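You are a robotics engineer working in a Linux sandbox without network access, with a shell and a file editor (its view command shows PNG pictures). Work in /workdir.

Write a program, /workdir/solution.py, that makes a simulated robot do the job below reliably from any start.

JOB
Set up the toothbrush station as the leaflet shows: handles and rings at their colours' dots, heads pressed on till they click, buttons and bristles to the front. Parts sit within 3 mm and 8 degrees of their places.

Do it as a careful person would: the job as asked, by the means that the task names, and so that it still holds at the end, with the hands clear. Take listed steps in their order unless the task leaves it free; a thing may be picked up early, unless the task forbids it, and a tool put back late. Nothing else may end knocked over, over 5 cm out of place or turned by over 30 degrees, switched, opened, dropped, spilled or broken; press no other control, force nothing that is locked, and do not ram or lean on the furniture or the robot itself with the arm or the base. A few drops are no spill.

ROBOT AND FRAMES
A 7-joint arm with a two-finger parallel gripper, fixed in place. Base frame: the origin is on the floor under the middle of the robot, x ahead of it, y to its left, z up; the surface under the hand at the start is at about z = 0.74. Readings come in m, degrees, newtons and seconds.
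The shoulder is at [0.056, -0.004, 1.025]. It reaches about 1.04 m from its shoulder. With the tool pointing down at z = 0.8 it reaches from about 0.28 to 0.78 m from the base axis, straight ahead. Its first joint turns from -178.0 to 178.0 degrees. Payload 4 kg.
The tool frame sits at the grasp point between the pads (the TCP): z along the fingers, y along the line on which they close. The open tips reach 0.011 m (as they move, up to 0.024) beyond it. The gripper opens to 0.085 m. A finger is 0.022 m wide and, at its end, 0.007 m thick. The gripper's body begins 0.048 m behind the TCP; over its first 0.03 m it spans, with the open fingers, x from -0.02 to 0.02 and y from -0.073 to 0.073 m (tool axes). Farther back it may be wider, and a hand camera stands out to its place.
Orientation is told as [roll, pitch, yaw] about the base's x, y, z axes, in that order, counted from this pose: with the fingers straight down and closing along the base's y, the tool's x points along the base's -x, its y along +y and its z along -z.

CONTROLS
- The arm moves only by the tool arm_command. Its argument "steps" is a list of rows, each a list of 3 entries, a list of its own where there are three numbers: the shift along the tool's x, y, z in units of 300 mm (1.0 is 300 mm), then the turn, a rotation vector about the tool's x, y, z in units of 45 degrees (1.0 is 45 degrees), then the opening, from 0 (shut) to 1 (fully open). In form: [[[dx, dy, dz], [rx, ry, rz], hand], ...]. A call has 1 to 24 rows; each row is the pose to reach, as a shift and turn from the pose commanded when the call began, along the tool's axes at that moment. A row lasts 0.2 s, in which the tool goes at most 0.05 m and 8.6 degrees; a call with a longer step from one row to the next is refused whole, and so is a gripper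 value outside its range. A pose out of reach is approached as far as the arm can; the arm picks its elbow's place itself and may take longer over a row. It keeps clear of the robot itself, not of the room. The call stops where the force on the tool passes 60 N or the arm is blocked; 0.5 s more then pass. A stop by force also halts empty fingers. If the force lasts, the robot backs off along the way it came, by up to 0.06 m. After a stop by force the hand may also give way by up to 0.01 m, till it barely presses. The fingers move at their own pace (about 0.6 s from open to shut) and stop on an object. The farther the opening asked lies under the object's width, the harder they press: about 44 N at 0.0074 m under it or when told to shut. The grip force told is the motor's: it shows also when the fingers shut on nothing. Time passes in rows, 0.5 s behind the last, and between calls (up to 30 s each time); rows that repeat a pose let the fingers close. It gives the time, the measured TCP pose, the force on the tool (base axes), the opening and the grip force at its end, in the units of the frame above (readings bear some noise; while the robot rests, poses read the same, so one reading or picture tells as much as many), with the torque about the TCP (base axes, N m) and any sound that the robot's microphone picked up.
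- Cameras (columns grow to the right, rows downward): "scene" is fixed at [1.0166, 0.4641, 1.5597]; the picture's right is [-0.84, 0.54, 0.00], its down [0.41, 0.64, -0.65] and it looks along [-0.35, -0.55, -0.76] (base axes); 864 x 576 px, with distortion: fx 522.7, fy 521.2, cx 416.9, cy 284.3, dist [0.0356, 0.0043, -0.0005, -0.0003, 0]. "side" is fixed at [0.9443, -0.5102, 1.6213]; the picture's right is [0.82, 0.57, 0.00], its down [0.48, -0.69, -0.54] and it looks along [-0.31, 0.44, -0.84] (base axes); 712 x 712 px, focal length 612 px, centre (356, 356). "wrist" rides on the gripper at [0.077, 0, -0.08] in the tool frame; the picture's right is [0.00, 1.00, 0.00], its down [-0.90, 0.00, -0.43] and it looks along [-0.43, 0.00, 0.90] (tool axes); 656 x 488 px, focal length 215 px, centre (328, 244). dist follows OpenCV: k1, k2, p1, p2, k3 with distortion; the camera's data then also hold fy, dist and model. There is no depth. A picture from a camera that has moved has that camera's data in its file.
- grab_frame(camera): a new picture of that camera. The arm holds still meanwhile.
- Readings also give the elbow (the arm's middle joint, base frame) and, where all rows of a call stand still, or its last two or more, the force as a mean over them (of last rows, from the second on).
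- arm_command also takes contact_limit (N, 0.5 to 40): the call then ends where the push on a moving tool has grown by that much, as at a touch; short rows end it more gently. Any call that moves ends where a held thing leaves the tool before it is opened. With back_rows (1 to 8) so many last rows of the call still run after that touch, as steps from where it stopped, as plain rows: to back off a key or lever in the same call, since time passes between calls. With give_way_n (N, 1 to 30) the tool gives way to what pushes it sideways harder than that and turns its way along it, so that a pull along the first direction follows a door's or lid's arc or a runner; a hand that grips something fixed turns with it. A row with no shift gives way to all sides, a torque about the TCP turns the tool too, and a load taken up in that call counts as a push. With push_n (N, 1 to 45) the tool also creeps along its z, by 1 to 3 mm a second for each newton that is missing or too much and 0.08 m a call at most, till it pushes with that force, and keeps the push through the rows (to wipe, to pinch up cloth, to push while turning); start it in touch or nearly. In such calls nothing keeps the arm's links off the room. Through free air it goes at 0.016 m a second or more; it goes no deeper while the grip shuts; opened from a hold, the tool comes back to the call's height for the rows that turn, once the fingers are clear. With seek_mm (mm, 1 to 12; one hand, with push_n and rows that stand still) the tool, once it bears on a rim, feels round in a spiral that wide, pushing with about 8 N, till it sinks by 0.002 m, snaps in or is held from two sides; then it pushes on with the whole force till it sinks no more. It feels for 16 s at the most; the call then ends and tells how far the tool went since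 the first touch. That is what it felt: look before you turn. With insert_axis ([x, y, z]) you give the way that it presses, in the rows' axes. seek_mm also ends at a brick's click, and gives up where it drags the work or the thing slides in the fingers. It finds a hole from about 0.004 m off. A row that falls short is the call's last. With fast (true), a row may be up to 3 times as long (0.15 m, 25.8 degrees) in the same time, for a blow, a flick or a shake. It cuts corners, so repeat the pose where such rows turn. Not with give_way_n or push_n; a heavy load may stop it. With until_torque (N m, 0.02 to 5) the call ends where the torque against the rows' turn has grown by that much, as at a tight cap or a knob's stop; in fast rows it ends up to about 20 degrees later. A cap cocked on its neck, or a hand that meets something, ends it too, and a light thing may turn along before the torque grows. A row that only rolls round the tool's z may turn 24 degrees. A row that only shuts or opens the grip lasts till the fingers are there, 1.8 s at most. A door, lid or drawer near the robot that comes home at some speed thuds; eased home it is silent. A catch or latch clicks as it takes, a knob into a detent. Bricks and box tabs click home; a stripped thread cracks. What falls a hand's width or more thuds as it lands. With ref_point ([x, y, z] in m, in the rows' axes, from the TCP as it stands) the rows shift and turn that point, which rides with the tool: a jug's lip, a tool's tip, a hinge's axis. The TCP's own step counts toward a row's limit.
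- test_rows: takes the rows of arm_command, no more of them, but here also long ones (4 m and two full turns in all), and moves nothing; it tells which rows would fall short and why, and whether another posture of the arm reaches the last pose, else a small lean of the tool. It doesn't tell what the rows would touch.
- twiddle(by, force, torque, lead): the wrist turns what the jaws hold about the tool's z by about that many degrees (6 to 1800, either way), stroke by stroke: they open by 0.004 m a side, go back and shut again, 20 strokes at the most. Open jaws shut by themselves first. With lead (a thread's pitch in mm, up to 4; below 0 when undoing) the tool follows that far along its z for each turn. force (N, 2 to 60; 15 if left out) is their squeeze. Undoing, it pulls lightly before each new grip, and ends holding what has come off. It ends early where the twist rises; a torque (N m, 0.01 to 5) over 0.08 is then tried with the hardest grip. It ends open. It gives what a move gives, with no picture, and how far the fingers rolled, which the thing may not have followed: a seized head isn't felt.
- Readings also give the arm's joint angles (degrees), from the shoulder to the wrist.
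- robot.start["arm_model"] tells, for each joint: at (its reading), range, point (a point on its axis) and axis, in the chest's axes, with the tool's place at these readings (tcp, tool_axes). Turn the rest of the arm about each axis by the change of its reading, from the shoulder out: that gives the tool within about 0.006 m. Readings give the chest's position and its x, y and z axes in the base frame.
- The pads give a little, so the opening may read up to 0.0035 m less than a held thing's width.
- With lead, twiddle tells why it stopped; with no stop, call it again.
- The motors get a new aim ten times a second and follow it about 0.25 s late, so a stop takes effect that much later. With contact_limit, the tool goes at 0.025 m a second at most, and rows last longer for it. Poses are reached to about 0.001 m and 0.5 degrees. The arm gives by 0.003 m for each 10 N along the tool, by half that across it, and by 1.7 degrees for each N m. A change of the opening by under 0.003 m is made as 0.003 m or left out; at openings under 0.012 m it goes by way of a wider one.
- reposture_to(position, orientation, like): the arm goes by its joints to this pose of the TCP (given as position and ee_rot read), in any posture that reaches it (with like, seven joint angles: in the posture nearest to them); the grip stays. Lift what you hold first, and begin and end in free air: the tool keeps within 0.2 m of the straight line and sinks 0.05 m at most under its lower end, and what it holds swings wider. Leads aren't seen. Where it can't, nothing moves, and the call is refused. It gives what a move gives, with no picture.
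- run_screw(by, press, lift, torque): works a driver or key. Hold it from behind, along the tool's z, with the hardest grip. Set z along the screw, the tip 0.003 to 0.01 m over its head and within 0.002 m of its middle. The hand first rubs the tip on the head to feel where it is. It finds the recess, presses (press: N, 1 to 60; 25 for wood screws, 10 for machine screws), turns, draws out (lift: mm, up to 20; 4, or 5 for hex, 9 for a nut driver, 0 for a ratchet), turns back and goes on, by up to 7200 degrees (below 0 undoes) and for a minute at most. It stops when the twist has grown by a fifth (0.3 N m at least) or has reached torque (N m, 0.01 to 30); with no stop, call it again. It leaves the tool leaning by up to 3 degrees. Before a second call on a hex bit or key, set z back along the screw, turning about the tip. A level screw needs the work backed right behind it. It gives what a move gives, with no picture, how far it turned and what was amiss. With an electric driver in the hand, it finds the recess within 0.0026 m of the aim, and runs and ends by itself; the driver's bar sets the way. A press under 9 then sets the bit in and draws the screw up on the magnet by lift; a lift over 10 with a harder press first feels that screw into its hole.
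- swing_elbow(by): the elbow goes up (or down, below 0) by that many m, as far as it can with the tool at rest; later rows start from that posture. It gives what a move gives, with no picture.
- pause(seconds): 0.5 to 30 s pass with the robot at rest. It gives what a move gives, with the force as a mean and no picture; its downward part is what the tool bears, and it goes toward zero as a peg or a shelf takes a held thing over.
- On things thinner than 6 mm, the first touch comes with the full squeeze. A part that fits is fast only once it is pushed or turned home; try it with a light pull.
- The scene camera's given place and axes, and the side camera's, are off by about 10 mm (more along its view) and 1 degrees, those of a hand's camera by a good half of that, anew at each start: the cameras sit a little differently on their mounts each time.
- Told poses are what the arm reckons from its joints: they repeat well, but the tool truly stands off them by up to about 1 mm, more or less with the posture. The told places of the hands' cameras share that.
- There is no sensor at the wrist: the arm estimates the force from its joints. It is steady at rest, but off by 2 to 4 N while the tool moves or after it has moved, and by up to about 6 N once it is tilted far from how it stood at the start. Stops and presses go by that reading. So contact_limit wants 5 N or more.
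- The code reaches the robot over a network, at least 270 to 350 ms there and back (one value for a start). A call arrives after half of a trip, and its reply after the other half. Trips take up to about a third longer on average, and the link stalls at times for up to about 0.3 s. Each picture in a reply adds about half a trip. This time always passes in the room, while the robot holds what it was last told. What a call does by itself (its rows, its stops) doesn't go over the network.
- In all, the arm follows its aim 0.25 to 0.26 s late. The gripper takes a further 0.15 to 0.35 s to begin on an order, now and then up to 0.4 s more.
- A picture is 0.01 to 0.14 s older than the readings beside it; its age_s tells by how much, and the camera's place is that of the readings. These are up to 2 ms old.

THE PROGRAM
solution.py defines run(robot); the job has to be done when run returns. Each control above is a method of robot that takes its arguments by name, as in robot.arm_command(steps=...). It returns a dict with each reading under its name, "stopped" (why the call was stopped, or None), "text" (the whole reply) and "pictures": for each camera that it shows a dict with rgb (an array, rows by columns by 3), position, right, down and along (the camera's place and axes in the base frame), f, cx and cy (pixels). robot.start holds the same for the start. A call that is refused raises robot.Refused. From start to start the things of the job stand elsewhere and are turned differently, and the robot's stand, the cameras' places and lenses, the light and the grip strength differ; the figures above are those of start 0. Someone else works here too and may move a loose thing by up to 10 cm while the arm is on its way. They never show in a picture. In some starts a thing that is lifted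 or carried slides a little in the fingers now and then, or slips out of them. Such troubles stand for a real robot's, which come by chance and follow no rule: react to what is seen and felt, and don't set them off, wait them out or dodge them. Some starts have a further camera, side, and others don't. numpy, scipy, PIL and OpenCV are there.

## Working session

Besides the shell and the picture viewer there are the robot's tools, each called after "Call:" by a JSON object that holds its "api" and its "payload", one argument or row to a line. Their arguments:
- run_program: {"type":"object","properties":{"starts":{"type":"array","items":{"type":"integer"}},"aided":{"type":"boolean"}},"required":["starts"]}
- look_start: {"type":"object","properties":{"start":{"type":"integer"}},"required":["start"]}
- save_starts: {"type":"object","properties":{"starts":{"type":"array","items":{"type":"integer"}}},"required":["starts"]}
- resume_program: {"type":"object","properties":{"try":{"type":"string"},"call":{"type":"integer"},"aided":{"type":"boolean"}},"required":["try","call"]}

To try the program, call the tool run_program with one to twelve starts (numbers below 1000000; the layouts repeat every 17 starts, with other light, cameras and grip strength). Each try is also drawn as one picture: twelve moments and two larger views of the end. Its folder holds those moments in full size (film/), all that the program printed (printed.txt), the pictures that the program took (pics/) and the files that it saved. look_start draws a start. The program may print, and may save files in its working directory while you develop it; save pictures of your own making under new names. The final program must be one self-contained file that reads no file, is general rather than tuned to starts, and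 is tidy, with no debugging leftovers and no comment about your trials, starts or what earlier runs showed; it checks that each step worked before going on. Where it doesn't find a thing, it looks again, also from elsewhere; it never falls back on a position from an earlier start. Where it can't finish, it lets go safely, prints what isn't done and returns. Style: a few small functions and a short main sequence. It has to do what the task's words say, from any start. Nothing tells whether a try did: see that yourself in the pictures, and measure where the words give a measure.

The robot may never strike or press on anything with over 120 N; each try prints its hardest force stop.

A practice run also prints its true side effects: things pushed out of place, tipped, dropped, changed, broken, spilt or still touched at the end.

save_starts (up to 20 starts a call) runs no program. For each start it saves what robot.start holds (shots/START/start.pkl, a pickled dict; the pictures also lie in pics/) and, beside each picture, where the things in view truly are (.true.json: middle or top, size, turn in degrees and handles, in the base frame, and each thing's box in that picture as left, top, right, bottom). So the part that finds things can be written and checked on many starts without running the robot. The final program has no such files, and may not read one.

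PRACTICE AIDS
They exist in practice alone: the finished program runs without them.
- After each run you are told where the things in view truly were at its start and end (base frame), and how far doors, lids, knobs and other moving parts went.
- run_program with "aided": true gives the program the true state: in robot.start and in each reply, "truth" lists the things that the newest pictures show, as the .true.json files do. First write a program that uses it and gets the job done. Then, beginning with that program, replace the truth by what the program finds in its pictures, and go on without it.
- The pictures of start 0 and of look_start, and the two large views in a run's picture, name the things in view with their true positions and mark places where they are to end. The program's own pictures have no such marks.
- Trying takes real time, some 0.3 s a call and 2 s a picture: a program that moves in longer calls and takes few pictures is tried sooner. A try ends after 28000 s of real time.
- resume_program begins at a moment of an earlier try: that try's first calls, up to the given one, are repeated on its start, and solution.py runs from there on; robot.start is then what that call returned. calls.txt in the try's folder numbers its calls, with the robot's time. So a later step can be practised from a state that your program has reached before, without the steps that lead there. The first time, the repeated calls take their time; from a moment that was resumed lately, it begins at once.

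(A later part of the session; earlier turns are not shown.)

```bash
cd /workdir; cat src/d_view.py src/f_find.py
```

```text
# ---------------------------------------------------------------- pictures

class View:
    """A white-balanced picture with its camera's pose. Give hand and opening for the wrist camera."""

    def __init__(self, picture, hand=None, opening=None, mount=np.zeros(6)):
        self.image = balanced(picture["rgb"])
        self.focal = np.array([picture["f"], picture.get("fy", picture["f"])])
        self.centre = np.array([picture["cx"], picture["cy"]])
        self.lens = np.r_[picture.get("dist", []), np.zeros(5)][:5]
        self.told = np.eye(4)
        self.told[:3, :3] = Rotation.from_matrix(np.c_[picture["right"], picture["down"], picture["along"]]).as_matrix()
        self.told[:3, 3] = np.multiply(picture["position"], 1000)
        self.hand, self.opening, self.maps = None, opening, {}
        if hand is not None:
            self.told[:3, :3] = self.told[:3, :3] @ CAMERA_AXES.T
            self.told[:3, 3] = hand[:3]
            self.hand = pose_of(self.told, hand[5])
        self.set_mount(mount)

    def set_mount(self, mount):
        """Mount is how far the wrist camera truly sits from its nominal place on the hand."""
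        self.camera = self.told.copy()
        if self.hand is not None:
            self.camera = self.told @ matrix(mount + np.r_[CAMERA_PLACE, 0, 0, 0])
            self.camera[:3, :3] = self.camera[:3, :3] @ CAMERA_AXES
        self.eye, self.mount = self.camera[:3, 3], mount

    def from_hand(self):
        """The same view, with the hand's frame in place of the base frame."""
        view = copy(self)
        view.told, view.hand = np.eye(4), np.zeros(6)
        view.set_mount(self.mount)
        return view

    def project(self, points):
        local = (points - self.eye) @ self.camera[:3, :3]
        flat = local[..., :2] / np.maximum(local[..., 2:], 1.0)
        if self.lens.any():
            k1, k2, p1, p2, k3 = self.lens
            r2, cross = np.minimum((flat ** 2).sum(-1, keepdims=True), 4), flat[..., :1] * flat[..., 1:]
            flat = (flat * (1 + r2 * (k1 + r2 * (k2 + r2 * k3))) + 2 * cross * [p1, p2]
                    + (r2 + 2 * flat ** 2) * [p2, p1])
        return flat * self.focal + self.centre

    def map(self, name):
        """How well each pixel fits a colour or a feature, from 0 to 255."""
        if name not in self.maps:
            fits = self.open_pixels() if name == "open" else colour_map(self.image, name)
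            self.maps[name] = np.rint(255 * fits).astype("u1")
        return self.maps[name]

    def open_pixels(self):
        """The pixels that the hand does not cover."""
        rows, columns = self.image.shape[:2]
        if self.hand is None:
            return np.ones((rows, columns))
        pixels = np.stack(np.meshgrid(np.arange(1.5, columns, 4), np.arange(1.5, rows, 4)), -1)
        rays = unit(np.dstack([(pixels - self.centre) / self.focal, np.ones(pixels.shape[:2])]))
        balls = hand_balls(round(self.opening))
        balls = balls[(balls[:, 2] < 120) & (balls[:, 0] < 50)]
        centres = (to_world(self.hand, balls[:, :3]) - self.eye) @ self.camera[:3, :3]
        grazing = np.sqrt((centres ** 2).sum(1) - (balls[:, 3] + 1) ** 2)
        return cv2.resize(np.float32([(row @ centres.T < grazing).all(1) for row in rays]), (columns, rows))

    def hide(self, points):
        """Counts the region that the points span as covered."""
        hull = cv2.convexHull(np.clip(self.project(points), -3000, 3000).round().astype(np.int32))
        cv2.fillConvexPoly(self.map("open"), hull, 0)
        cv2.polylines(self.map("open"), [hull], True, 0, 3)

    def read(self, name, pixels):
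        return pick_pixels(self.map(name), pixels) / np.float32(255)

    def sample(self, name, points):
        return self.read(name, self.project(points))


def pick_pixels(image, pixels, how=cv2.INTER_LINEAR):
    grid = np.clip(pixels, -50, 5000).astype("f4").reshape(-1, pixels.shape[-2], 2)
    return cv2.remap(image, grid, None, how).reshape(pixels.shape[:-1] + image.shape[2:])


def balanced(rgb):
    """The picture scaled so that its light grey surfaces come out neutral and equally bright; glare stays white."""
    image = cv2.GaussianBlur(np.asarray(rgb, "f4") / 255, (0, 0), 0.6)
    pixels = image[::4, ::4].reshape(-1, 3)
    high = pixels.max(1)
    grey = pixels[(high > 0.6 * np.percentile(high, 95)) & (high - pixels.min(1) < 0.24 * high)]
    gains = 0.7 / np.median(grey, 0) if len(grey) > 50 else np.ones(3)
    return np.minimum(image * gains, gains.min()).astype("f4")


HUES = {"teal": (173, 18, 0.20), "pink": (339, 26, 0.13), "blue": (226, 16, 0.18), "yellow": (51, 12, 0.33),
        "orange": (24, 12, 0.55), "green": (132, 24, 0.15), "bristles": (212, 14, 0.17)}


def colour_map(image, name):
    hue, saturation, value = cv2.split(cv2.cvtColor(image, cv2.COLOR_RGB2HSV))
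    if name in HUES:
        middle, spread, least = HUES[name]
        return (ramp(np.abs(wrap(hue - middle)), spread + 3, spread - 3)
                * ramp(saturation, least - 0.04, least + 0.04) * ramp(value, 0.12, 0.2))
    if name == "edges":
        slopes = [cv2.Sobel(np.sqrt(image), -1, *order) for order in ((1, 0), (0, 1))]
        return ramp(np.sqrt(np.square(slopes).sum((0, 3))), 0.05, 0.4)
    pale = ramp(saturation, 0.26, 0.16) * ramp(value, 0.2, 0.3)
    light = np.log(image.min(2) + 0.03)
    if name == "bump":
        return ramp(cv2.morphologyEx(light, cv2.MORPH_TOPHAT, np.ones((15, 15))), 0.08, 0.25)
    if name == "ridge":
        return pale * ramp(cv2.morphologyEx(light, cv2.MORPH_TOPHAT, np.ones((13, 13))), 0.08, 0.25)
    return pale


def edge_offsets(view, pixels, normals, reach):
    """How far along each normal the clearest nearby edge lies, and whether there is one."""
    steps = np.arange(-reach - 2, reach + 2.01, 0.25)
    strip = pick_pixels(view.image, pixels[:, None] + normals[:, None] * steps[:, None], cv2.INTER_CUBIC)
    slope = np.linalg.norm(gaussian_filter1d(strip, 2.5, axis=1, order=1), axis=2)[:, 6:-6]
    before, middle, after, steps = slope[:, :-2], slope[:, 1:-1], slope[:, 2:], steps[7:-7]
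    merit = np.sqrt(middle) * ((middle >= before) & (middle > after)) * np.exp(-0.5 * (steps / reach) ** 2)
    best = np.arange(len(pixels)), merit.argmax(1)
    shift = 0.125 * (after - before)[best] / np.maximum((2 * middle - before - after)[best], 1e-9)
    clear = (merit[best] > 0) & (middle[best] > 0.004)
    return np.where(clear, steps[best[1]] + shift, 0), clear


def fit_edges(views, values, free, outline, project, reaches, stiffness=0.0):
    """Adjusts the free values until the outline lies on the pictures' edges.

    outline(values, view) gives points and tangents; project(values, view, points) gives their pixels.
    Stiffness pulls the values toward zero. Returns the values and the share of the visible outline that found its edge.
    """
    values, share = np.array(values, float), 0.0
    for reach in reaches:
        slopes, gaps, shown = [], [], 0
        for view in views:
            rows = outline(values, view)
            pixels = project(values, view, rows[:, :3])
            tangents = unit(project(values, view, rows[:, :3] + 0.05 * rows[:, 3:]) - pixels)
            normals = tangents[:, ::-1] * [1, -1]
            offsets, clear = edge_offsets(view, pixels, normals, reach)
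            visible = view.read("open", pixels) > 0.9
            moved = [project(values + 0.01 * np.eye(len(values))[k], view, rows[:, :3]) for k in free]
            slopes.append((((np.array(moved) - pixels) * normals).sum(-1).T / 0.01)[clear & visible])
            gaps.append(offsets[clear & visible])
            shown += visible.sum()
        slopes, gaps, step = np.vstack(slopes), np.concatenate(gaps), np.zeros(len(free))
        if len(gaps) < 12:
            return values, 0.0
        for scale in np.geomspace(reach, max(reach / 5, 0.3), 8):
            weighted = slopes.T / (1 + ((gaps - slopes @ step) / scale) ** 2) ** 2
            step = np.linalg.solve(weighted @ slopes + (0.05 + stiffness) * np.eye(len(free)),
                                   weighted @ gaps - stiffness * values[list(free)])
        values[list(free)] += step
        share = (np.abs(gaps - slopes @ step) < 0.8).sum() / max(shown, 1)
    return values, share


def best_fit(fits):
    """Of pairs of something fitted and the share of its edges found, the best."""
    return max(fits, key=lambda fit: fit[1], default=(None, 0.0))


class Sweep:
    """Lays the views over a level grid, to find where a thing's marks all fit."""

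    def __init__(self, views, frame, ahead, across, spacing=2.0):
        x, y = np.meshgrid(np.arange(*ahead, spacing), np.arange(*across, spacing), indexing="ij")
        self.views, self.frame, self.spacing, self.layers = views, frame, spacing, {}
        self.grid = to_world(frame, np.dstack([x, y, 0 * x])).astype("f4")
        self.trust = [1 / (1 + (np.linalg.norm(self.grid - view.eye, axis=2)
                                / (view.eye[2] - frame[2])) ** 8).astype("f4") for view in views]

    def layer(self, name, height):
        if (name, height) not in self.layers:
            fits, seen = 0.0, 1e-4
            for view, trust in zip(self.views, self.trust):
                pixels = view.project(self.grid + np.float32([0, 0, height]))
                weight = trust * view.read("open", pixels)
                fits, seen = fits + weight * view.read(name, pixels), seen + weight
            self.layers[name, height] = np.rint(255 * fits / seen).astype("u1")
        return self.layers[name, height]

    def score(self, marks, stance):
        """How well each grid point fits a thing that has this pose relative to it."""
        score = 1.0
        for name, wanted, points in marks:
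            share = np.mean([np.roll(self.layer(name, 4 * round(z / 4)),
                                     (-round(x / self.spacing), -round(y / self.spacing)), (0, 1))
                             for x, y, z in to_world(stance, points)], 0, "f4") / 255
            score = score * (share if wanted else 1 - share)
        return score

    def peaks(self, marks, stances, least, gap):
        """Yields the best-fitting poses, the best first and at least gap apart, as (score, pose)."""
        tops, found = [], []
        for stance in stances:
            score = self.score(marks, stance)
            top = (score >= cv2.dilate(score, np.ones((5, 5)))) & (score > least)
            pose = chain(spin(self.frame[5]), stance)
            tops += [(value, pose + np.r_[point, 0, 0, 0]) for value, point in zip(score[top], self.grid[top])]
        for value, pose in sorted(tops, key=lambda top: -top[0]):
            if all(apart(pose, other) > gap for other in found):
                found.append(pose)
                yield value, pose


# ---------------------------------------------------------------- finding the parts

SEARCH_AREA = (-180, 320), (-600, 600)
FAINTEST = 0.32  # with a smaller share of its edges found, a part is not there


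def fit_part(views, part, free=(0, 1), reaches=(4, 2.5, 1.5, 1.5), frame=None, start=np.zeros(7), stiffness=0.0):
    """Fits a part's pose to the edges in the views. Also returns the share of its edges found.

    Values 0 to 5 shift and turn the part in the frame; value 6 spins it about its own axis.
    """
    frame = upright(part.pose[:3]) if frame is None else frame
    outer, inner = matrix(frame), np.linalg.inv(matrix(frame)) @ matrix(part.pose)

    def placed(values):
        return outer @ matrix(values[:6]) @ inner @ matrix(spin(values[6]))

    def outline(values, view):
        return part_outline(part.kind, (np.linalg.inv(placed(values)) @ np.r_[view.eye, 1])[:3])

    def project(values, view, points):
        transform = placed(values)
        return view.project(points @ transform[:3, :3].T + transform[:3, 3])

    free = [index for index in free if index < 6 or part.shape.period]
    values, share = fit_edges(views, start, free, outline, project, reaches, stiffness)
    return replace(part, pose=pose_of(placed(values), part.pose[5])), share


def outline_map(view, part, name):
    return view.sample(name, to_world(part.pose, part_outline(part.kind, to_local(part.pose, view.eye))[:, :3]))


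def frontness(view, part):
    """How well the view bears out a part's turn: by the pale panel on a handle, else by the edges."""
    if part.kind != "handle":
        return outline_map(view, part, "edges").sum()
    points = to_world(part.pose, list(product(PANEL[:1], (-2.5, 0, 2.5), range(57, 86, 4))))
    facing = max(unit(to_local(part.pose, view.eye)[:2])[0] - 0.3, 0)
    return facing * view.sample("open", points) @ (view.sample("pale", points) - view.sample(part.colour, points))


def fit_standing(views, part, free=(0, 1)):
    """Fits a standing part's place, and then its turn from wherever that may be."""
    fitted, share = fit_part(views, part, free)
    if not part.shape.period or share < FAINTEST:
        return fitted, share
    starts = [replace(part, pose=chain(fitted.pose, spin(turn))) for turn in np.arange(0, part.shape.period, 6)]
    starts.sort(key=lambda start: sum(frontness(view, start) for view in views))
    return best_fit(fit_part(views, start, free + (6,)) for start in starts[-3:])


def refine(views, part):
    """The fit of a standing part; where that is doubtful, the best of those from round about."""
    fits = [fit_standing(views, part)]
    if 0.15 < fits[0][1] < 0.6:
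        fits += [fit_standing(views, replace(part, pose=shifted(part.pose, *row[:3]))) for row in circle(0, 5, 6)]
    return best_fit(fits)


def fit_held(views, held):
    """A held part's pose in the hand's frame, where it may have slid and turned, and the share of its edges found."""
    def merit(slide):
        points = to_world(chain(grip, slide[:6], inverse(grip), held.pose, spin(slide[6])), outline)
        return np.min([view.sample("edges", points) for view in views], 0).mean() - 0.003 * np.linalg.norm(slide)

    views, grip = [view.from_hand() for view in views], upright(to_world(held.pose, [0, 0, held.shape.grips[0] + 12]))
    outline = part_outline(held.kind, to_local(held.pose, views[0].eye))[:, :3]
    rolls = (0,) if held.kind in ("ring", "tube") else (0, -2, 2, -4, 4, -6, 6)
    turns = (0, -8, 8) if held.kind == "handle" else (0,)
    slides = [np.array([x, 0, z, roll, pitch, 0, turn], float) for x, z, roll, pitch, turn
              in product((0, -2.5, 2.5), (0, 3, -3, -6), rolls, (0, -4, 4, -8, 8), turns)]
    free = (0, 1, 2, 3, 4) + (6,) * (len(turns) > 1)
    fits = [fit_part(views, held, free, (3, 2, 1.5, 1.5, 1.5), grip, slide, 0.2)
            for slide in slides[:1] + sorted(slides, key=merit)[-8:]]
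    return max(fits, key=lambda fit: fit[1] + 0.04 * (fit is fits[0]))


def in_colour(marks, colour):
    return [(colour if name == "own" else name, wanted, points) for name, wanted, points in marks]


def search_turns(kind, step):
    """The turns at which to try a part's marks; only a head's differ from side to side."""
    return range(0, 360, step) if kind == "head" else [0]


def nearest_views(views, part, least=0.75):
    shown = [view for view in views if outline_map(view, part, "open").mean() > least]
    return sorted(shown, key=lambda view: apart(view.eye, part.middle))[:4]


def candidates(sweep, kind, colour, allowed):
    """The parts of one kind that stand on the table or a tray and whose marks and edges fit, the best first."""
    levels = (-BASE_HEIGHT, TRAY_HEIGHT - BASE_HEIGHT)
    stances = [upright([0, 0, level], turn) for level in levels for turn in search_turns(kind, 45)]
    peaks = sweep.peaks(in_colour(SHAPES[kind].marks, colour), stances, 0.02, 12)
    tops, found = list(islice((peak for peak in peaks if allowed(peak[1])), 10)), []
    for score, pose in tops:
        near = nearest_views(sweep.views, Part(kind, colour, pose))
        if near and score > 0.25 * tops[0][0]:
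            starts = [raised(pose, sweep.frame[2] + level - pose[2]) for level in levels]
            part, share = best_fit(refine(near, Part(kind, colour, start)) for start in starts)
            if share > 0.6 and all(apart(part.pose, other.pose) > 12 for _, other in found):
                found.append((share * score ** 0.3, part))
    return [part for _, part in sorted(found, key=lambda entry: -entry[0])]


def on_base(pose, base):
    return box_gap(np.r_[pose[:2], base[2] - 1], base, *BASE_BOX) == 0


def find_parts(views, base, wanted):
    """The standing parts, at most as many of each (kind, colour) as wanted, and the pegs beside the rings."""
    def off_base(pose):
        return not on_base(pose, base)

    def beside_ring(pose):
        return 12 < min(apart(pose, part.pose) for part in found if part.kind == "ring") < 34

    sweep, found = Sweep(views, base, *SEARCH_AREA), []
    for (kind, colour), count in wanted.items():
        found += candidates(sweep, kind, colour, off_base)[:count]
    if any(part.kind == "ring" for part in found):
        found += candidates(sweep, "peg", "", beside_ring)
    return found


def any_stances(kind):
    """Poses of a part at every tilt, with its lowest point on the table, a tray, a holder or the base."""
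    return [resting(kind, tipped([0, 0, level], heading, tilt, turn)) for turn in search_turns(kind, 90)
            for level in (-BASE_HEIGHT, TRAY_HEIGHT - BASE_HEIGHT, -10, 0) for tilt in np.linspace(0, 179, 13)
            for heading in np.linspace(0, 360, 1 + int(23 * np.sin(np.radians(tilt))), endpoint=False)]


def fit_freely(views, part):
    return fit_part(views, part, range(6), (8, 6, 4, 3, 2, 1.5, 1.5), upright(part.middle))


def likeness(views, part, marks):
    """How well a part's marks show where they should, from 0 to 1."""
    score = 1.0
    for name, wanted, points in marks:
        points = to_world(part.pose, points)
        shown, fits = np.array([[view.sample(key, points) for view in views] for key in ("open", name)])
        score *= (shown * (fits if wanted else 1 - fits)).sum() / (shown.sum() + 0.01)
        if name == "bristles" and wanted == (matrix(part.pose)[2, 0] < -0.6):  # they show unless it lies on them
            return 0.0
    return score


def fit_stray(views, part, marks):
    """The fit whose edges and marks show best, from starts along and round the part's axis, and its merit."""
    changes = [upright([0, 0, shift]) for shift in (0, -8, 8, -18, 18)]
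    changes += [spin(turn) for turn in np.arange(30, part.shape.period, 30)]
    for _ in range(2):
        fits = [fit_freely(views, replace(part, pose=chain(part.pose, change))) for change in changes]
        part, merit = best_fit((fitted, share * likeness(views, fitted, marks) ** 0.3) for fitted, share in fits)
    note("  stray", part, part.middle, lean(part.pose), matrix(part.pose)[2, 0], merit)
    return part, merit


def sight(views, part, room):
    """The views that show a stray part well; none if it is a picture on the leaflet, or cannot be where it seems."""
    axis = to_world(part.pose, [[0, 0, 0], [0, 0, part.shape.height]])
    if box_gap(axis, room.leaflet, *LEAFLET_BOX).min() == 0 or skin(part)[:, 2].min() < room.base[2] - BASE_HEIGHT - 4:
        return []
    near = nearest_views(views, part, 0.6)
    return near if len(near) > 1 else []


def stray_guesses(views, room, kind, colour, marks):
    """The four likeliest poses of a stray part, roughly fitted."""
    peaks = islice(Sweep(views, room.base, *SEARCH_AREA).peaks(marks, any_stances(kind), 0.15, 6), 400)
    guesses = [(Part(kind, colour, pose), score ** 0.3) for score, pose in peaks]
    guesses = islice(((part, weight) for part, weight in guesses if sight(views, part, room)), 40)
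    fits = [(*fit_freely(sight(views, part, room), part), weight) for part, weight in guesses]
    return [part for part, _, _ in sorted(fits, key=lambda fit: -fit[1] * fit[2]) if sight(views, part, room)][:4]


def find_stray(views, room, kind, colour):
    """A part, other than the room's, that lies, leans or stands where it fell, as a list of one or none."""
    known = [skin(part) for part in room.parts] + [to_world(room.base, dot[:, :3]) for dot in DOTS]
    for view, points in product(views, known):
        view.hide(points)
    marks = in_colour(FALLEN_MARKS.get(kind, SHAPES[kind].marks), colour)
    face_down = [(name, wanted and name != "bristles", points) for name, wanted, points in marks]
    for marks, least in [(marks, 0.42)] + [(face_down, 0.58)] * (kind == "head"):
        guesses = stray_guesses(views, room, kind, colour, marks)
        fits = [fit_stray(sight(views, guess, room), guess, marks) for guess in guesses]
        part, merit = best_fit(fit for fit in fits if sight(views, fit[0], room))
        if merit > least:
            near, part = sight(views, part, room), straightened(part, room.base)
            return [fit_standing(near, part)[0] if part.stands else part]
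    return []


def straightened(part, base):
    """The part as it truly stands, if it seems to stand, either way up for a ring, on a known surface."""
    if part.kind == "ring" and lean(part.pose) > 90:
        part = replace(part, pose=chain(part.pose, [0, 0, part.shape.height, 180, 0, 0]))
    if lean(part.pose) > (12 if part.kind == "ring" else 6):
        return part
    foot = part.middle - [0, 0, part.shape.height / 2]
    for level in (-BASE_HEIGHT, TRAY_HEIGHT - BASE_HEIGHT, 0):
        if abs(base[2] + level - foot[2]) < 1.8:
            foot[2] = base[2] + level
    return replace(part, pose=upright(foot, part.pose[5]))
```

```bash
cd /workdir; cat src/h_bench.py src/i_steps.py src/z_main.py
```

```text
# ---------------------------------------------------------------- the robot at the station

# The hand's poses in the base's frame, as (x, y, z, pitch, yaw).
BASE_LOOKS = ((0, 0, 190, 15, 80), (0, 0, 190, 0, 30), (0, 0, 190, 15, -80), (0, 0, 190, 0, -30),
              (10, 0, 100, 0, 0), (40, 0, 110, -18, 0), (20, 0, 120, 22, 0))
SURVEY_SPOTS = ((130, -150), (130, -260), (130, -400), (10, -400), (10, -260), (60, 0),
                (130, 150), (130, 260), (130, 400), (10, 400), (10, 260))
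SURVEY_HEIGHT = 200.0


class Bench:
    """The arm, with what is known about the base and the parts."""

    def __init__(self, robot):
        self.robot, self.arm = robot, Arm(robot)
        self.mount, self.base, self.leaflet, self.colours = np.zeros(6), None, None, ()
        self.loose, self.placed, self.snags = [], [], []
        self.held, self.origin = None, None  # a part posed in the hand's frame, and the pose it was taken from
        self.survey_shifts = cycle((0, 30, -30))

    def over_base(self, x, y, z, pitch=0.0, yaw=0.0):
        return drawn_in(np.r_[to_world(self.base, [x, y, z]), 0, pitch, self.base[5] + yaw])

    def balls(self):
        balls = hand_balls(round(max(self.arm.width, self.arm.opening)))
        return balls if self.held is None else np.vstack([balls, part_balls(self.held)])

    def room(self, *without):
        parts = [part for part in self.loose + self.placed + self.snags if part not in without]
        return Room(self.base, self.leaflet, parts)

    def travel(self, goal):
        self.arm.move(*route(self.arm.pose, goal, self.balls(), self.room()))

    def start_over(self):
        """Rises, and brings the arm high over the base in its working posture."""
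        self.arm.withdraw()
        self.arm.unfold(self.over_base(0, 0, 400))

    def look(self, pose=None):
        if pose is not None:
            self.travel(pose)
        picture = self.robot.grab_frame(camera="wrist")["pictures"]["wrist"]
        return View(picture, self.arm.pose, self.arm.width, self.mount)


def first_views(bench):
    """Pictures in which to search for the base: those of the fixed cameras, then from the hand all around."""
    yield from (View(picture) for camera, picture in bench.robot.start["pictures"].items() if camera != "wrist")
    for heading in (0, -45, 45, -20, 20):
        bench.arm.unfold(chain(spin(heading), upright([540, 0, SAFE_HEIGHT - 20])))
        yield bench.look()


def study_base(bench):
    """Settles the poses of base, leaflet and wrist camera from close by; returns whether that worked."""
    bench.leaflet = chain(bench.base, upright([-80, 0, 0]), LEAFLET_STANCE)
    bench.start_over()
    for height in (400, 190):
        views = [bench.look(bench.over_base(20, 0, height))]
        bench.base = find_base(views[0])
        if bench.base is None:
            return False
    views += [bench.look(bench.over_base(*spot)) for spot in BASE_LOOKS]
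    bench.base, share = fit_base(views, bench.base, (0, 1, 2, 3, 4, 5, 6, 7, 8, 11), (12, 12, 8, 5, 3, 2, 1.5, 1.5))
    bench.mount, bench.colours = views[0].mount, read_dots(views, bench.base)
    bench.leaflet, leaflet_share = find_leaflet(views, bench.base)
    note("base", bench.base, bench.mount, share, bench.colours, bench.leaflet, leaflet_share)
    return share > 0.7 and leaflet_share > 0.6


def locate_base(bench):
    bench.arm.withdraw()
    for view in first_views(bench):
        bench.base, bench.mount = find_base(view), np.zeros(6)
        with suppress(Trouble):
            if bench.base is not None and study_base(bench):
                return
        note("TROUBLE base not seen")
        bench.arm.withdraw()
    raise Trouble("the base is not found")


def survey_pose(bench, x, y):
    """The lowest pose over a spot from which to look without coming near what is already set up."""
    poses = [bench.over_base(x, y, z) for z in np.arange(SURVEY_HEIGHT, 400, 20)]
    return poses[np.argmax(bench.room().gaps(carried(poses, bench.balls())) > 20)]


def survey(bench, steps):
    """Finds the steps' parts. While one is missing, looks again from elsewhere, also for parts that have fallen."""
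    def missing():
        return wanted - Counter(part.name for part in bench.loose)

    wanted = Counter(part.name for part in steps)
    bench.arm.grip(FULL_OPENING)
    for again in range(3):
        shift = next(bench.survey_shifts)
        views = [bench.look(survey_pose(bench, x + shift, y + shift)) for x, y in SURVEY_SPOTS]
        bench.loose = find_parts(views, bench.base, wanted)
        for kind, colour in missing().elements() if again else ():
            bench.loose += find_stray(views, bench.room(), kind, colour)
        note("survey", *[f"\n   {part} {part.pose.round(1)}" for part in bench.loose])
        if not missing():
            return
        note("TROUBLE missing", missing())
    if steps[0].name in missing() and bench.origin is not None:
        bench.loose.append(replace(steps[0]))  # it may have slipped home; the next look and grip will tell
        bench.origin = None


# ---------------------------------------------------------------- taking and seating a part

NUDGES = ((0, 0), (1.3, 0), (-1.3, 0), (0, 1.3), (0, -1.3), (2.8, 0), (-2.8, 0))


def above(hand, part, width):
    """The hand's pose, raised until the fingertips are well over the part's top."""
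    return raised(hand, skin(part)[:, 2].max() + 25 - to_world(hand, [0, 0, tip_height(width)])[2])


def choose(bench, wanted, parts):
    """The plan for the standing part that is easiest to bring to the seat. One that is on the base goes first."""
    parts = [part for part in parts if part.name == wanted.name and part.stands]
    parts = [part for part in parts if on_base(part.pose, bench.base)] or parts
    under = [part for part in bench.placed if apart(part.seat, wanted.seat) < 5]
    plans = [plan_grip(part, wanted.seat, bench.room(part, *under)) for part in parts]
    return min(plans, key=lambda plan: plan.cost, default=Plan())


def has_gone(view, part, parts):
    """Whether the view has a clear sight of the part's place and shows it empty."""
    sight = np.c_[np.linspace(view.eye, to_world(part.pose, [0, 0, part.shape.height / 2]), 40), np.full(40, 6)]
    clear = gaps_to_parts(sight[None], [other for other in parts if other is not part])[0] > 0
    return part.kind != "peg" and clear and nearest_views([view], part) and fit_part([view], part)[1] < FAINTEST


def look_before_taking(bench, plan, wary):
    """The part as it shows from over it. If wary, also makes sure that its neighbours are in their places."""
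    part = plan.part
    view = bench.look(above(plan.take, part, plan.width))
    seen, share = fit_part([view], part, (0, 1, 6) if part.stands else (0, 1))
    note("take", part, seen.pose - part.pose, share)
    neighbours = [other for other in bench.loose if wary and apart(other.pose, part.pose) < 180]
    if share < FAINTEST or any(has_gone(view, other, bench.loose) for other in neighbours):
        raise Trouble("things are not where they were seen")
    return seen


def take_part(bench, plan, wary):
    """Grips the plan's part where it is seen now, and lifts it."""
    arm = bench.arm
    arm.opening = plan.width + plan.play
    seen = look_before_taking(bench, plan, wary)
    hand = facing_out(chain(seen.pose, inverse(plan.part.pose), plan.take))
    arm.align(raised(above(hand, seen, plan.width), -20))
    arm.lower(hand[2])
    if arm.pose[2] > hand[2] + 2.5:
        tips = to_world(arm.pose, [(0, side * (arm.width / 2 + 4), tip_height(arm.width)) for side in (1, -1)])
        bench.snags += [Part("peg", "", upright(tip)) for tip in tips]
        raise Trouble("something is in the fingers' way")
    arm.align(hand)
    arm.grip(0)
    note("  gripped", arm.width, arm.reply["grip_force"], arm.pose - hand)
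    if abs(arm.width - plan.width) > (3 if seen.stands else 7):
        raise Trouble("the fingers did not close on it properly")
    bench.loose.remove(plan.part)
    bench.held = replace(seen, pose=chain(inverse(arm.pose), seen.pose) * [1, 0, 1, 1, 1, 1])
    bench.origin = seen.pose
    arm.rise(arm.pose[2] + 25, step=6)


def seat_in_sight(bench, views, wanted):
    """Where the part has to go in fact: on the handle as it was seen to stand, or in the hole as it shows now."""
    for part in bench.placed:
        if part.kind == "handle" and apart(part.seat, wanted.seat) < 5:
            return np.r_[part.pose[:2], wanted.seat[2:]]
    base, share = fit_base(views, bench.base, (6, 7), (4, 2.5, 1.5, 1.5))
    note("  seat", (base - bench.base)[:2], share)
    return wanted.seat + (base - bench.base if share > 0.5 else 0)


def hand_pose_for(held, place, hand):
    """The hand's pose that stands the held part on the place, turning the least from the given pose."""
    yaw, period = chain(hand, held.pose)[5], held.shape.period
    return chain(upright(place[:3], yaw + (wrap(place[5] - yaw, period) if period else 0)), inverse(held.pose))


def aim_at_seat(bench, wanted, hand):
    """Looks at the held part and its seat, again if in doubt; returns the hand's pose that brings the part home."""
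    for _ in range(3):
        views = [bench.look(raised(hand, wanted.shape.entry + height)) for height in (60, 22)]
        held, share = fit_held(views, bench.held)
        note("  held", to_local(bench.held.pose, held.pose[:3]), held.pose[3:] - bench.held.pose[3:], share, bench.arm.width, bench.held.pose)
        if share > 0.5:
            bench.held = held
            break
    return hand_pose_for(bench.held, seat_in_sight(bench, views, wanted), hand)


def insert(arm, home, entry, slack, nudges):
    """Feels the held part into its place with light pushes; returns whether it got to within the slack."""
    for nudge in nudges:
        arm.align(shifted(home, *nudge, entry + 3))
        before = np.inf
        while arm.pose[2] < before - 0.5:
            before = arm.pose[2]
            arm.lower(home[2] - 3, 2.5)
            note("  push", nudge, arm.pose - home, arm.reply["force"], bool(arm.reply["stopped"]))
            if arm.pose[2] < home[2] + slack:
                return True
        arm.rise(home[2] + entry + 3, step=6)
    return False


def snap_on(arm):
    """Presses the held head down, harder each time, until it clicks."""
    for force in (20, 27, 34, 40):
        arm.lower(arm.pose[2] - 30, 1.3, force)
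        note("  press", force, arm.pose, arm.reply["force"], arm.reply.get("heard"))
        if any(sound in str(arm.reply.get("heard")) for sound in ("snap", "click")):
            return
    raise Trouble("it does not click")


def put_part(bench, wanted, hand):
    arm, shape = bench.arm, wanted.shape
    for extra, nudges in ((0, NUDGES[:1]), (0, NUDGES), (1, NUDGES[:1]), (2, NUDGES)):
        home = aim_at_seat(bench, wanted, hand)
        sunk = insert(arm, home, shape.entry, shape.slack + extra, nudges)
        beside_shaft = wanted.kind == "head" and arm.pose[2] < home[2] - 1  # on the shaft, it would need a press
        if sunk and not beside_shaft:
            break
    else:
        raise Trouble("it does not go in")
    if wanted.kind == "head":
        snap_on(arm)
    arm.grip(shape.width + PUTTING_PLAY)
    bench.held = None
    arm.move(above(home, wanted, shape.width), step=12)


def inspect(bench, wanted):
    """The part as it stands at its seat, and whether it sits right. In doubt, looks from the side as well."""
    views, over = [bench.look()], bench.arm.pose
    for free in ((0, 1), (0, 1, 2)):
        part, share = fit_standing(views, wanted, free)
        shift = np.linalg.norm(part.pose[:3] - wanted.seat[:3])
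        turn = abs(wrap(part.pose[5] - wanted.seat[5], wanted.shape.period or 360))
        note("  check", np.r_[(part.pose - wanted.seat)[:5], turn], share)
        if share > FAINTEST and shift < 2.8 and turn < (8 if wanted.kind == "head" else 5):
            return part, True
        if len(views) == 1:
            views += [bench.look(shifted(over, 0, y, 30)) for y in (-45, 45)]
    if share < FAINTEST:
        raise Trouble("it is not seen on its seat")
    return part, False


def install(bench, wanted, plan, wary):
    """Brings the plan's part to its seat, and sets it again if it does not sit right."""
    for _ in range(3):
        note("plan", wanted, plan.cost, plan.take, plan.put)
        if plan.part is None:
            raise Trouble("it is not found, or there is no room to grip it")
        take_part(bench, plan, wary)
        put_part(bench, wanted, plan.put)
        part, right = inspect(bench, wanted)
        if right:
            bench.placed.append(part)
            return
        note("TROUBLE sits wrong")
        bench.loose.append(part)
        plan = choose(bench, wanted, [part])
    raise Trouble("it does not sit right")


# ---------------------------------------------------------------- after a mishap

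def roll_out(bench, plan):
    """Rolls a lying part a little way under the fingertips."""
    arm = bench.arm
    arm.grip(SLIT)
    bench.travel(raised(plan.take, 15))
    arm.align(raised(plan.take, 6))
    arm.lower(plan.take[2] - 10, 1.5, 5)
    note("  touch", arm.pose - plan.take, arm.reply["force"], bool(arm.reply["stopped"]))
    arm.follow(between(arm.pose, arm.pose + plan.put - plan.take, 1.5), push_n=6, contact_limit=15)
    note("  rolled", arm.pose - plan.put, arm.reply["force"])
    arm.rise(arm.pose[2] + 20, step=6)


def set_on_table(bench, plan):
    """Picks up the plan's part and sets it on the table in front of the base."""
    arm = bench.arm
    take_part(bench, plan, wary=False)
    bench.travel(raised(plan.put, 60))
    arm.move(raised(plan.put, 12), step=12)
    arm.lower(plan.put[2] - 8, 2.0, 5)
    note("  stood", arm.pose - plan.put, arm.reply["force"], arm.width)
    part, bench.held = replace(plan.part, pose=chain(arm.pose, bench.held.pose)), None
    arm.grip(WIDE_OPENING)
    arm.move(above(arm.pose, part, WIDE_OPENING), step=12)
    bench.loose.append(part)


def make_way(bench, wanted, stuck):
    """Stands up a fallen part or, if the job is stuck, makes room for the wanted one. Returns whether it did either."""
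    fallen = [part for part in bench.loose if not part.stands]
    remedies = [(plan_standing_up, set_on_table, part) for part in fallen]
    if stuck:
        remedies += [(plan_clearing, set_on_table, part) for part in bench.loose if part.name == wanted.name]
        remedies += [(plan_rolling, roll_out, part) for part in fallen]
    for planner, action, part in remedies:
        plan = planner(part, bench.room(part))
        note("RECOVER", planner.__name__, part, part.middle, lean(part.pose), plan.part, plan.cost, plan.take, plan.put, plan.play)
        if plan.part is not None:
            action(bench, plan)
            return True
    return False


def set_down(bench):
    """Puts the held part back where it was taken from or, failing that, on whatever is below it."""
    hand = facing_out(chain(bench.origin, inverse(bench.held.pose)))
    with suppress(Trouble):
        bench.travel(raised(hand, 30))
        if insert(bench.arm, hand, 20, 3, NUDGES + NUDGES[:1]):
            return
    with suppress(Trouble):
        bench.arm.lower(hand[2] - 10)


def free_hand(bench):
    """Sets down whatever the hand still holds, lets go and rises."""
    arm = bench.arm
    arm.settle()
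    if bench.held is not None and not arm.is_empty():
        set_down(bench)
    bench.held = None
    if arm.opening == 0:
        arm.grip(arm.width + PUTTING_PLAY)
    arm.rise(max(arm.pose[2], TABLE_HEIGHT + 260), step=20)


# ---------------------------------------------------------------- the job

def leaflet_steps(bench):
    """The parts on their seats, in the leaflet's order."""
    spots = [(kind, colour if kind in ("handle", "ring") else "", 0, y)
             for kind in ("cup", "handle", "ring", "head") for y, colour in zip(SLOTS, bench.colours)]
    spots += [(kind, "", x, y) for kind, (x, y, _) in FRONT_HOLES.items()]
    seats = [chain(bench.base, upright([x, y, SHAPES[kind].level - HOLE_DEPTH])) for kind, _, x, y in spots]
    return [Part(kind, colour, seat, seat) for (kind, colour, _, _), seat in zip(spots, seats)]


def carry_out(bench, steps):
    """Does the first of the steps. After a mishap, looks everything over, stands up what fell and starts anew."""
    for attempt in range(12):
        try:
            if attempt:
                free_hand(bench)
                bench.start_over()
                survey(bench, steps)
            plan = choose(bench, steps[0], bench.loose)
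            if not make_way(bench, steps[0], stuck=plan.part is None):
                return install(bench, steps[0], plan, wary=attempt == 0)
        except Trouble as trouble:
            print(f"Setback with the {steps[0]}: {trouble}.")
            note("TROUBLE", steps[0], trouble)
    raise Trouble(f"the {steps[0]} could not be put in place")


def run(robot):
    bench, steps = Bench(robot), []
    try:
        locate_base(bench)
        steps = leaflet_steps(bench)
        survey(bench, steps)
        while steps:
            carry_out(bench, steps)
            steps.pop(0)
        print("The toothbrush station is set up.")
    except Trouble as trouble:
        print(f"Stopping, as {trouble}. Not in place: {', '.join(map(str, steps)) or 'all parts'}.")
    with suppress(Trouble):
        free_hand(bench)
        bench.arm.withdraw()
```

View /workdir/runs/046_start624/film.png

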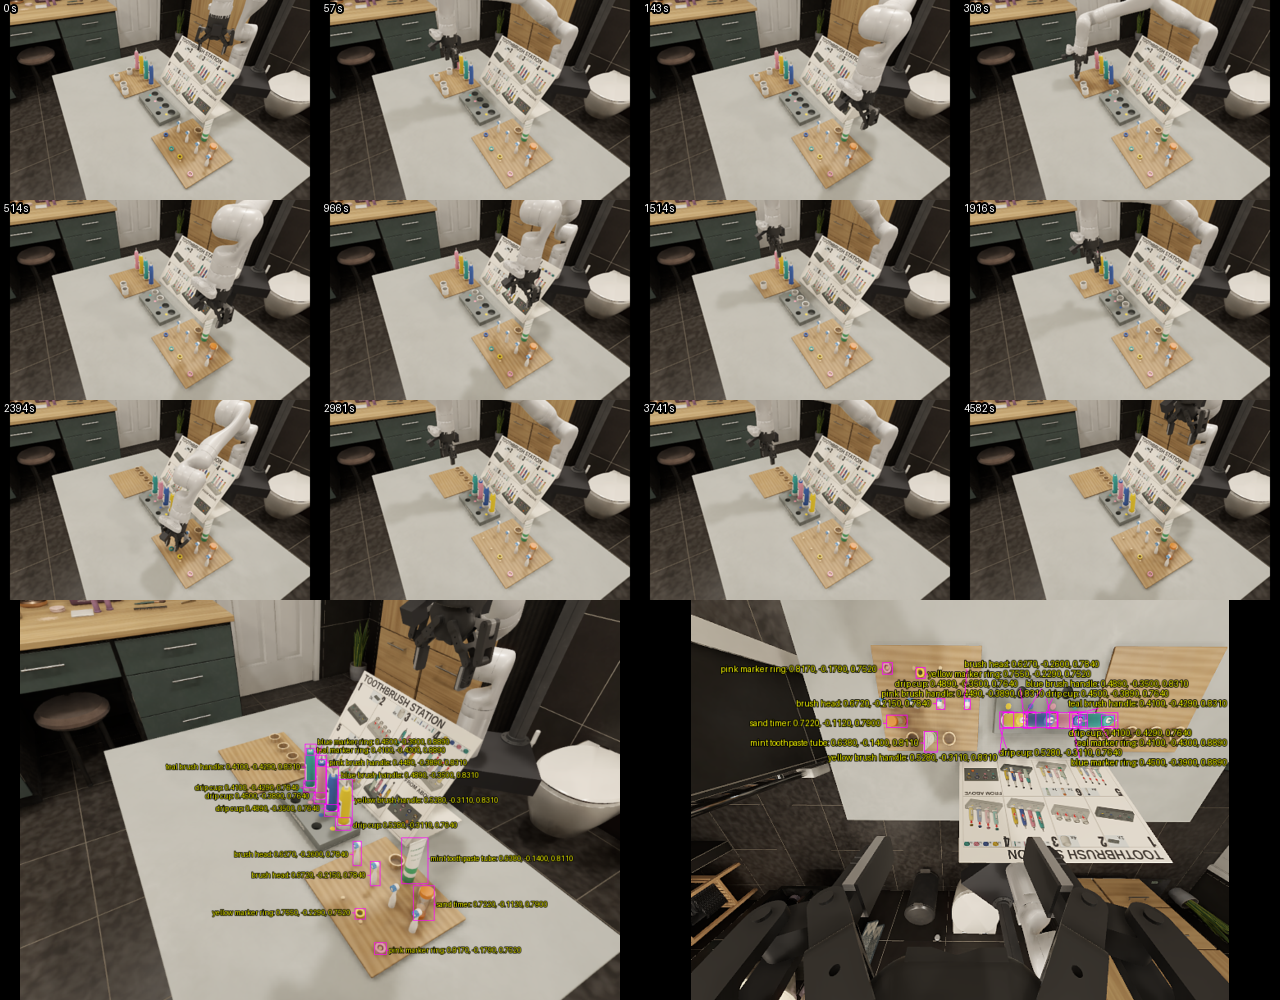

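```bash
cd /workdir; cat dev/pic.py; cat dev/lib.py; cat dev/t_survey.py; cat dev/replay.py; head -60 runs/046_start624/calls.txt | cut -c1-200; ls runs/046_start624/pics | head -30
```

```text
import sys,glob,cv2,numpy as np
# pic.py cols crop scale run:idx ...   (idx = p number in log.txt)
cols,crop,sc=int(sys.argv[1]),sys.argv[2],float(sys.argv[3]); ims=[]
for a in sys.argv[4:]:
    r,ids=a.split(':'); fs=[f for f in sorted(glob.glob(f'/workdir/runs/{r}/pics/*.png'),key=lambda f:int(f.split('/')[-1].split('_')[0])) if '/000_' not in f]
    for i in ids.split(','):
        im=cv2.imread(fs[int(i)-1] if int(i)>0 else fs[int(i)])
        if crop!='-':
            c=list(map(int,crop.split(','))); im=im[c[1]:c[3],c[0]:c[2]]
        else: im=cv2.resize(im,(656,488))
        im=cv2.resize(im,None,fx=sc,fy=sc,interpolation=cv2.INTER_CUBIC if sc>1 else cv2.INTER_AREA)
        cv2.putText(im,r[-7:]+' p'+i,(3,14),0,0.45,(0,0,255),1); ims.append(im)
while len(ims)%cols: ims.append(ims[0]*0)
cv2.imwrite('/workdir/v/a.png',np.vstack([np.hstack(ims[i:i+cols]) for i in range(0,len(ims),cols)]))
import glob,sys,os,pickle,json
exec(compile(''.join(open(f).read() for f in sorted(glob.glob('/workdir/src/[a-z]_*.py'))),'SRC','exec'))
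def truth(s):
    seen={}
    for f in glob.glob(f'/workdir/shots/{s%17}/pics/*.true.json'):
        for t in json.load(open(f))['things']: seen[(t['name'],tuple(t['centre']))]=t
    return list(seen.values())
def calls(run):
    log=pickle.load(open(f'{run}/log.pkl','rb'))
    pics={c:sorted(glob.glob(f'{run}/pics/*_{c}.png'),key=lambda f:int(f.split('/')[-1].split('_')[0])) for c in ('scene','side','wrist')}
    n={c:0 for c in pics}
    for name,kw,rep in log:
        for c,p in (rep.get('pictures') or {}).items():
            if n[c]<len(pics[c]): p['file']=pics[c][n[c]]
            n[c]+=1
    return log
def rgb(p):
    p=dict(p); p['rgb']=cv2.imread(p['file'])[:,:,::-1].copy(); return p
def wrist_views(run,mount=np.zeros(6),only=None):
    out=[];last=None
    for name,kw,rep in calls(run):
        if 'position' in rep: last=rep
        if name=='grab_frame' and 'wrist' in rep['pictures']:
            if only is not None and len(out) not in only: out.append(None); continue
            r,p,y=last['ee_rot']; hand=np.r_[np.multiply(last['position'],1000),-r,-p,wrap(y-180)]
            out.append(View(rgb(rep['pictures']['wrist']),hand,last['grip_width']*1000,mount))
    return out
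np.set_printoptions(suppress=True,linewidth=200)
def calibrated(run,n=8,only=None):
    views=wrist_views(run,only=only)
    base=find_base(views[0])
    base,share=fit_base(views[:n],base,(0,1,2,3,4,5,6,7,8,11),(12,12,8,5,3,2,1.5,1.5)); mount=views[0].mount
    for v in views:
        if v: v.set_mount(mount)
    return views,mount,base,share
KIND={'drip cup':'cup','brush handle':'handle','marker ring':'ring','brush head':'head','sand timer':'timer','toothpaste tube':'tube'}
def true_parts(s):
    out=[]
    for t in truth(s):
        k=[v for n,v in KIND.items() if n in t['name']][0]; c=t['name'].split()[0]
        p=upright([t['centre'][0]*1000,t['centre'][1]*1000,t['foot_top_z'][0]*1000],t['yaw']-90)
        if k=='head': p[:3]=to_world(p,[-2,0,0])
        out.append(Part(k,c if c in COLOURS else '',p))
    return out
def draw(view,kind,pose,half=60,scale=4):
    rows=part_outline(kind,to_local(pose,view.eye)); px=view.project(to_world(pose,rows[:,:3]))
    c=((px.min(0)+px.max(0))/2).round().astype(int)
    im=cv2.copyMakeBorder((np.clip(view.image,0,1)*255).astype('u1')[:,:,::-1],400,400,400,400,0)
    im=cv2.resize(im[c[1]-half+400:c[1]+half+400,c[0]-half+400:c[0]+half+400],None,fx=scale,fy=scale,interpolation=cv2.INTER_CUBIC)
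    vis=view.read('open',px)>0.9
    for p,v in zip(px,vis): cv2.circle(im,tuple((((p-c+half+0.5)*scale-0.5)*16).round().astype(int).tolist()),20,(0,0,255) if v else (255,255,0),-1,cv2.LINE_AA,4)
    return im
def sheet(ims,cols,out):
    while len(ims)%cols: ims.append(ims[0]*0)
    cv2.imwrite(out,np.vstack([np.hstack(ims[i:i+cols]) for i in range(0,len(ims),cols)]))
def mount_of(run):
    import re
    l=[x for x in open(run+'/log.txt') if ' base [' in x][0]
    a=re.findall(r'\[([-0-9. ]+)\]',l)
    return np.array(a[1].split(),float),np.array(a[0].split(),float)
exec(open('/workdir/dev/lib.py').read())
import re,time
def note(*a): pass
for d in sorted(d for r in sys.argv[2:] for d in glob.glob(f'/workdir/runs/{r}_*'))[int(sys.argv[1])::2]:
    try: mount,base=mount_of(d)
    except Exception: continue
    txt=open(d+'/log.txt').read().split('\n'); i=[k for k,l in enumerate(txt) if ' survey' in l][0]; p=int(re.match(r'c\d+ p(\d+)',txt[i])[1]); old=[]
    for l in txt[i+1:]:
        m=re.match(r'   (\w+) ?(\w*) \[(.*)\]',l)
        if not m: break
        k,c=(m[2],m[1]) if m[2] else (m[1],'')
        old.append(Part(k,c,np.array(m[3].split(),float)))
    class B: pass
    b=B(); b.base=base; b.colours=COLOURS; steps=leaflet_steps(b)
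    V=wrist_views(d,mount,only=range(p-11,p))[p-11:p]; t=time.time()
    new=find_parts(V,base,Counter(s.name for s in steps)); out=[]
    for A,Bs,tag in ((old,new,'lost'),(new,old,'new')):
        for a in A:
            if not any(a.name==x.name and np.abs(a.pose-x.pose)[:3].max()<1.5 and abs(wrap(a.pose[5]-x.pose[5],a.shape.period or 1))<4 for x in Bs): out.append(f'{tag} {a} {a.pose[[0,1,2,5]].round()}')
    print(d[-12:],len(old),len(new),round(time.time()-t),'s',*out,flush=True)
import sys,os,resource,time
sys.path.insert(0,'/workdir/dev')
from lib import *
import lib
run_dir,limit=sys.argv[1],int(sys.argv[2]); log=calls(run_dir)
class Done(BaseException): pass
class Fake:
    Refused=ValueError
    def __init__(s): s.i=0; s.start=s.rep(0)
    def rep(s,i):
        r=dict(log[i][2])
        if r.get('pictures'): r['pictures']={c:rgb(p) for c,p in r['pictures'].items()}
        return r
    def __getattr__(s,name):
        def call(**kw):
            s.i+=1
            if s.i>=min(limit,len(log)): raise Done
            if log[s.i][0]!=name: print('DIVERGED',s.i,name,log[s.i][0]); raise Done
            return s.rep(s.i)
        return call
fake=Fake(); t0=time.time()
def note(*a):
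lib.note=note
for f in sys.argv[3:]: exec(open(f).read(),lib.__dict__)
print('start rss',resource.getrusage(0).ru_maxrss//1024)
try: lib.run(fake)
except Done: pass
1 1.8 s arm_command
2 3.5 s arm_command
3 12.0 s reposture_to
4 13.3 s arm_command
5 13.7 s grab_frame
6 15.5 s arm_command
7 17.9 s arm_command
8 18.3 s grab_frame
9 22.5 s arm_command
10 23.9 s arm_command
11 24.4 s grab_frame
12 27.4 s arm_command
13 27.8 s grab_frame
14 32.5 s arm_command
15 32.9 s grab_frame
16 36.0 s arm_command
17 36.5 s grab_frame
18 38.8 s arm_command
19 40.5 s arm_command
20 40.8 s grab_frame
21 42.3 s arm_command
22 44.1 s arm_command
23 44.5 s grab_frame
24 46.0 s arm_command
25 48.4 s arm_command
26 48.8 s grab_frame
27 51.5 s arm_command
28 53.3 s arm_command
29 55.4 s arm_command
30 55.8 s grab_frame
31 57.4 s arm_command
32 59.3 s arm_command
33 59.8 s grab_frame
34 61.7 s arm_command
35 62.1 s grab_frame
36 63.6 s arm_command
37 65.1 s arm_command
38 65.5 s grab_frame
39 67.0 s arm_command
40 69.0 s arm_command
41 69.3 s grab_frame
42 72.0 s arm_command
43 72.5 s grab_frame
44 73.9 s arm_command
45 76.0 s arm_command
46 76.4 s grab_frame
47 78.2 s arm_command
48 78.6 s grab_frame
49 80.5 s arm_command
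50 80.9 s grab_frame
51 82.6 s arm_command
52 83.9 s arm_command
53 84.3 s grab_frame
54 86.4 s arm_command
55 86.9 s grab_frame
56 120.5 s arm_command
57 120.9 s grab_frame
58 122.9 s arm_command
59 123.4 s grab_frame
60 125.4 s arm_command
000_scene.json
000_scene.png
000_side.json
000_side.png
000_wrist.json
000_wrist.png
006_wrist.json
006_wrist.png
010_wrist.json
010_wrist.png
014_wrist.json
014_wrist.png
016_wrist.json
016_wrist.png
019_wrist.json
019_wrist.png
021_wrist.json
021_wrist.png
025_wrist.json
025_wrist.png
029_wrist.json
029_wrist.png
032_wrist.json
032_wrist.png
037_wrist.json
037_wrist.png
041_wrist.json
041_wrist.png
043_wrist.json
043_wrist.png
```

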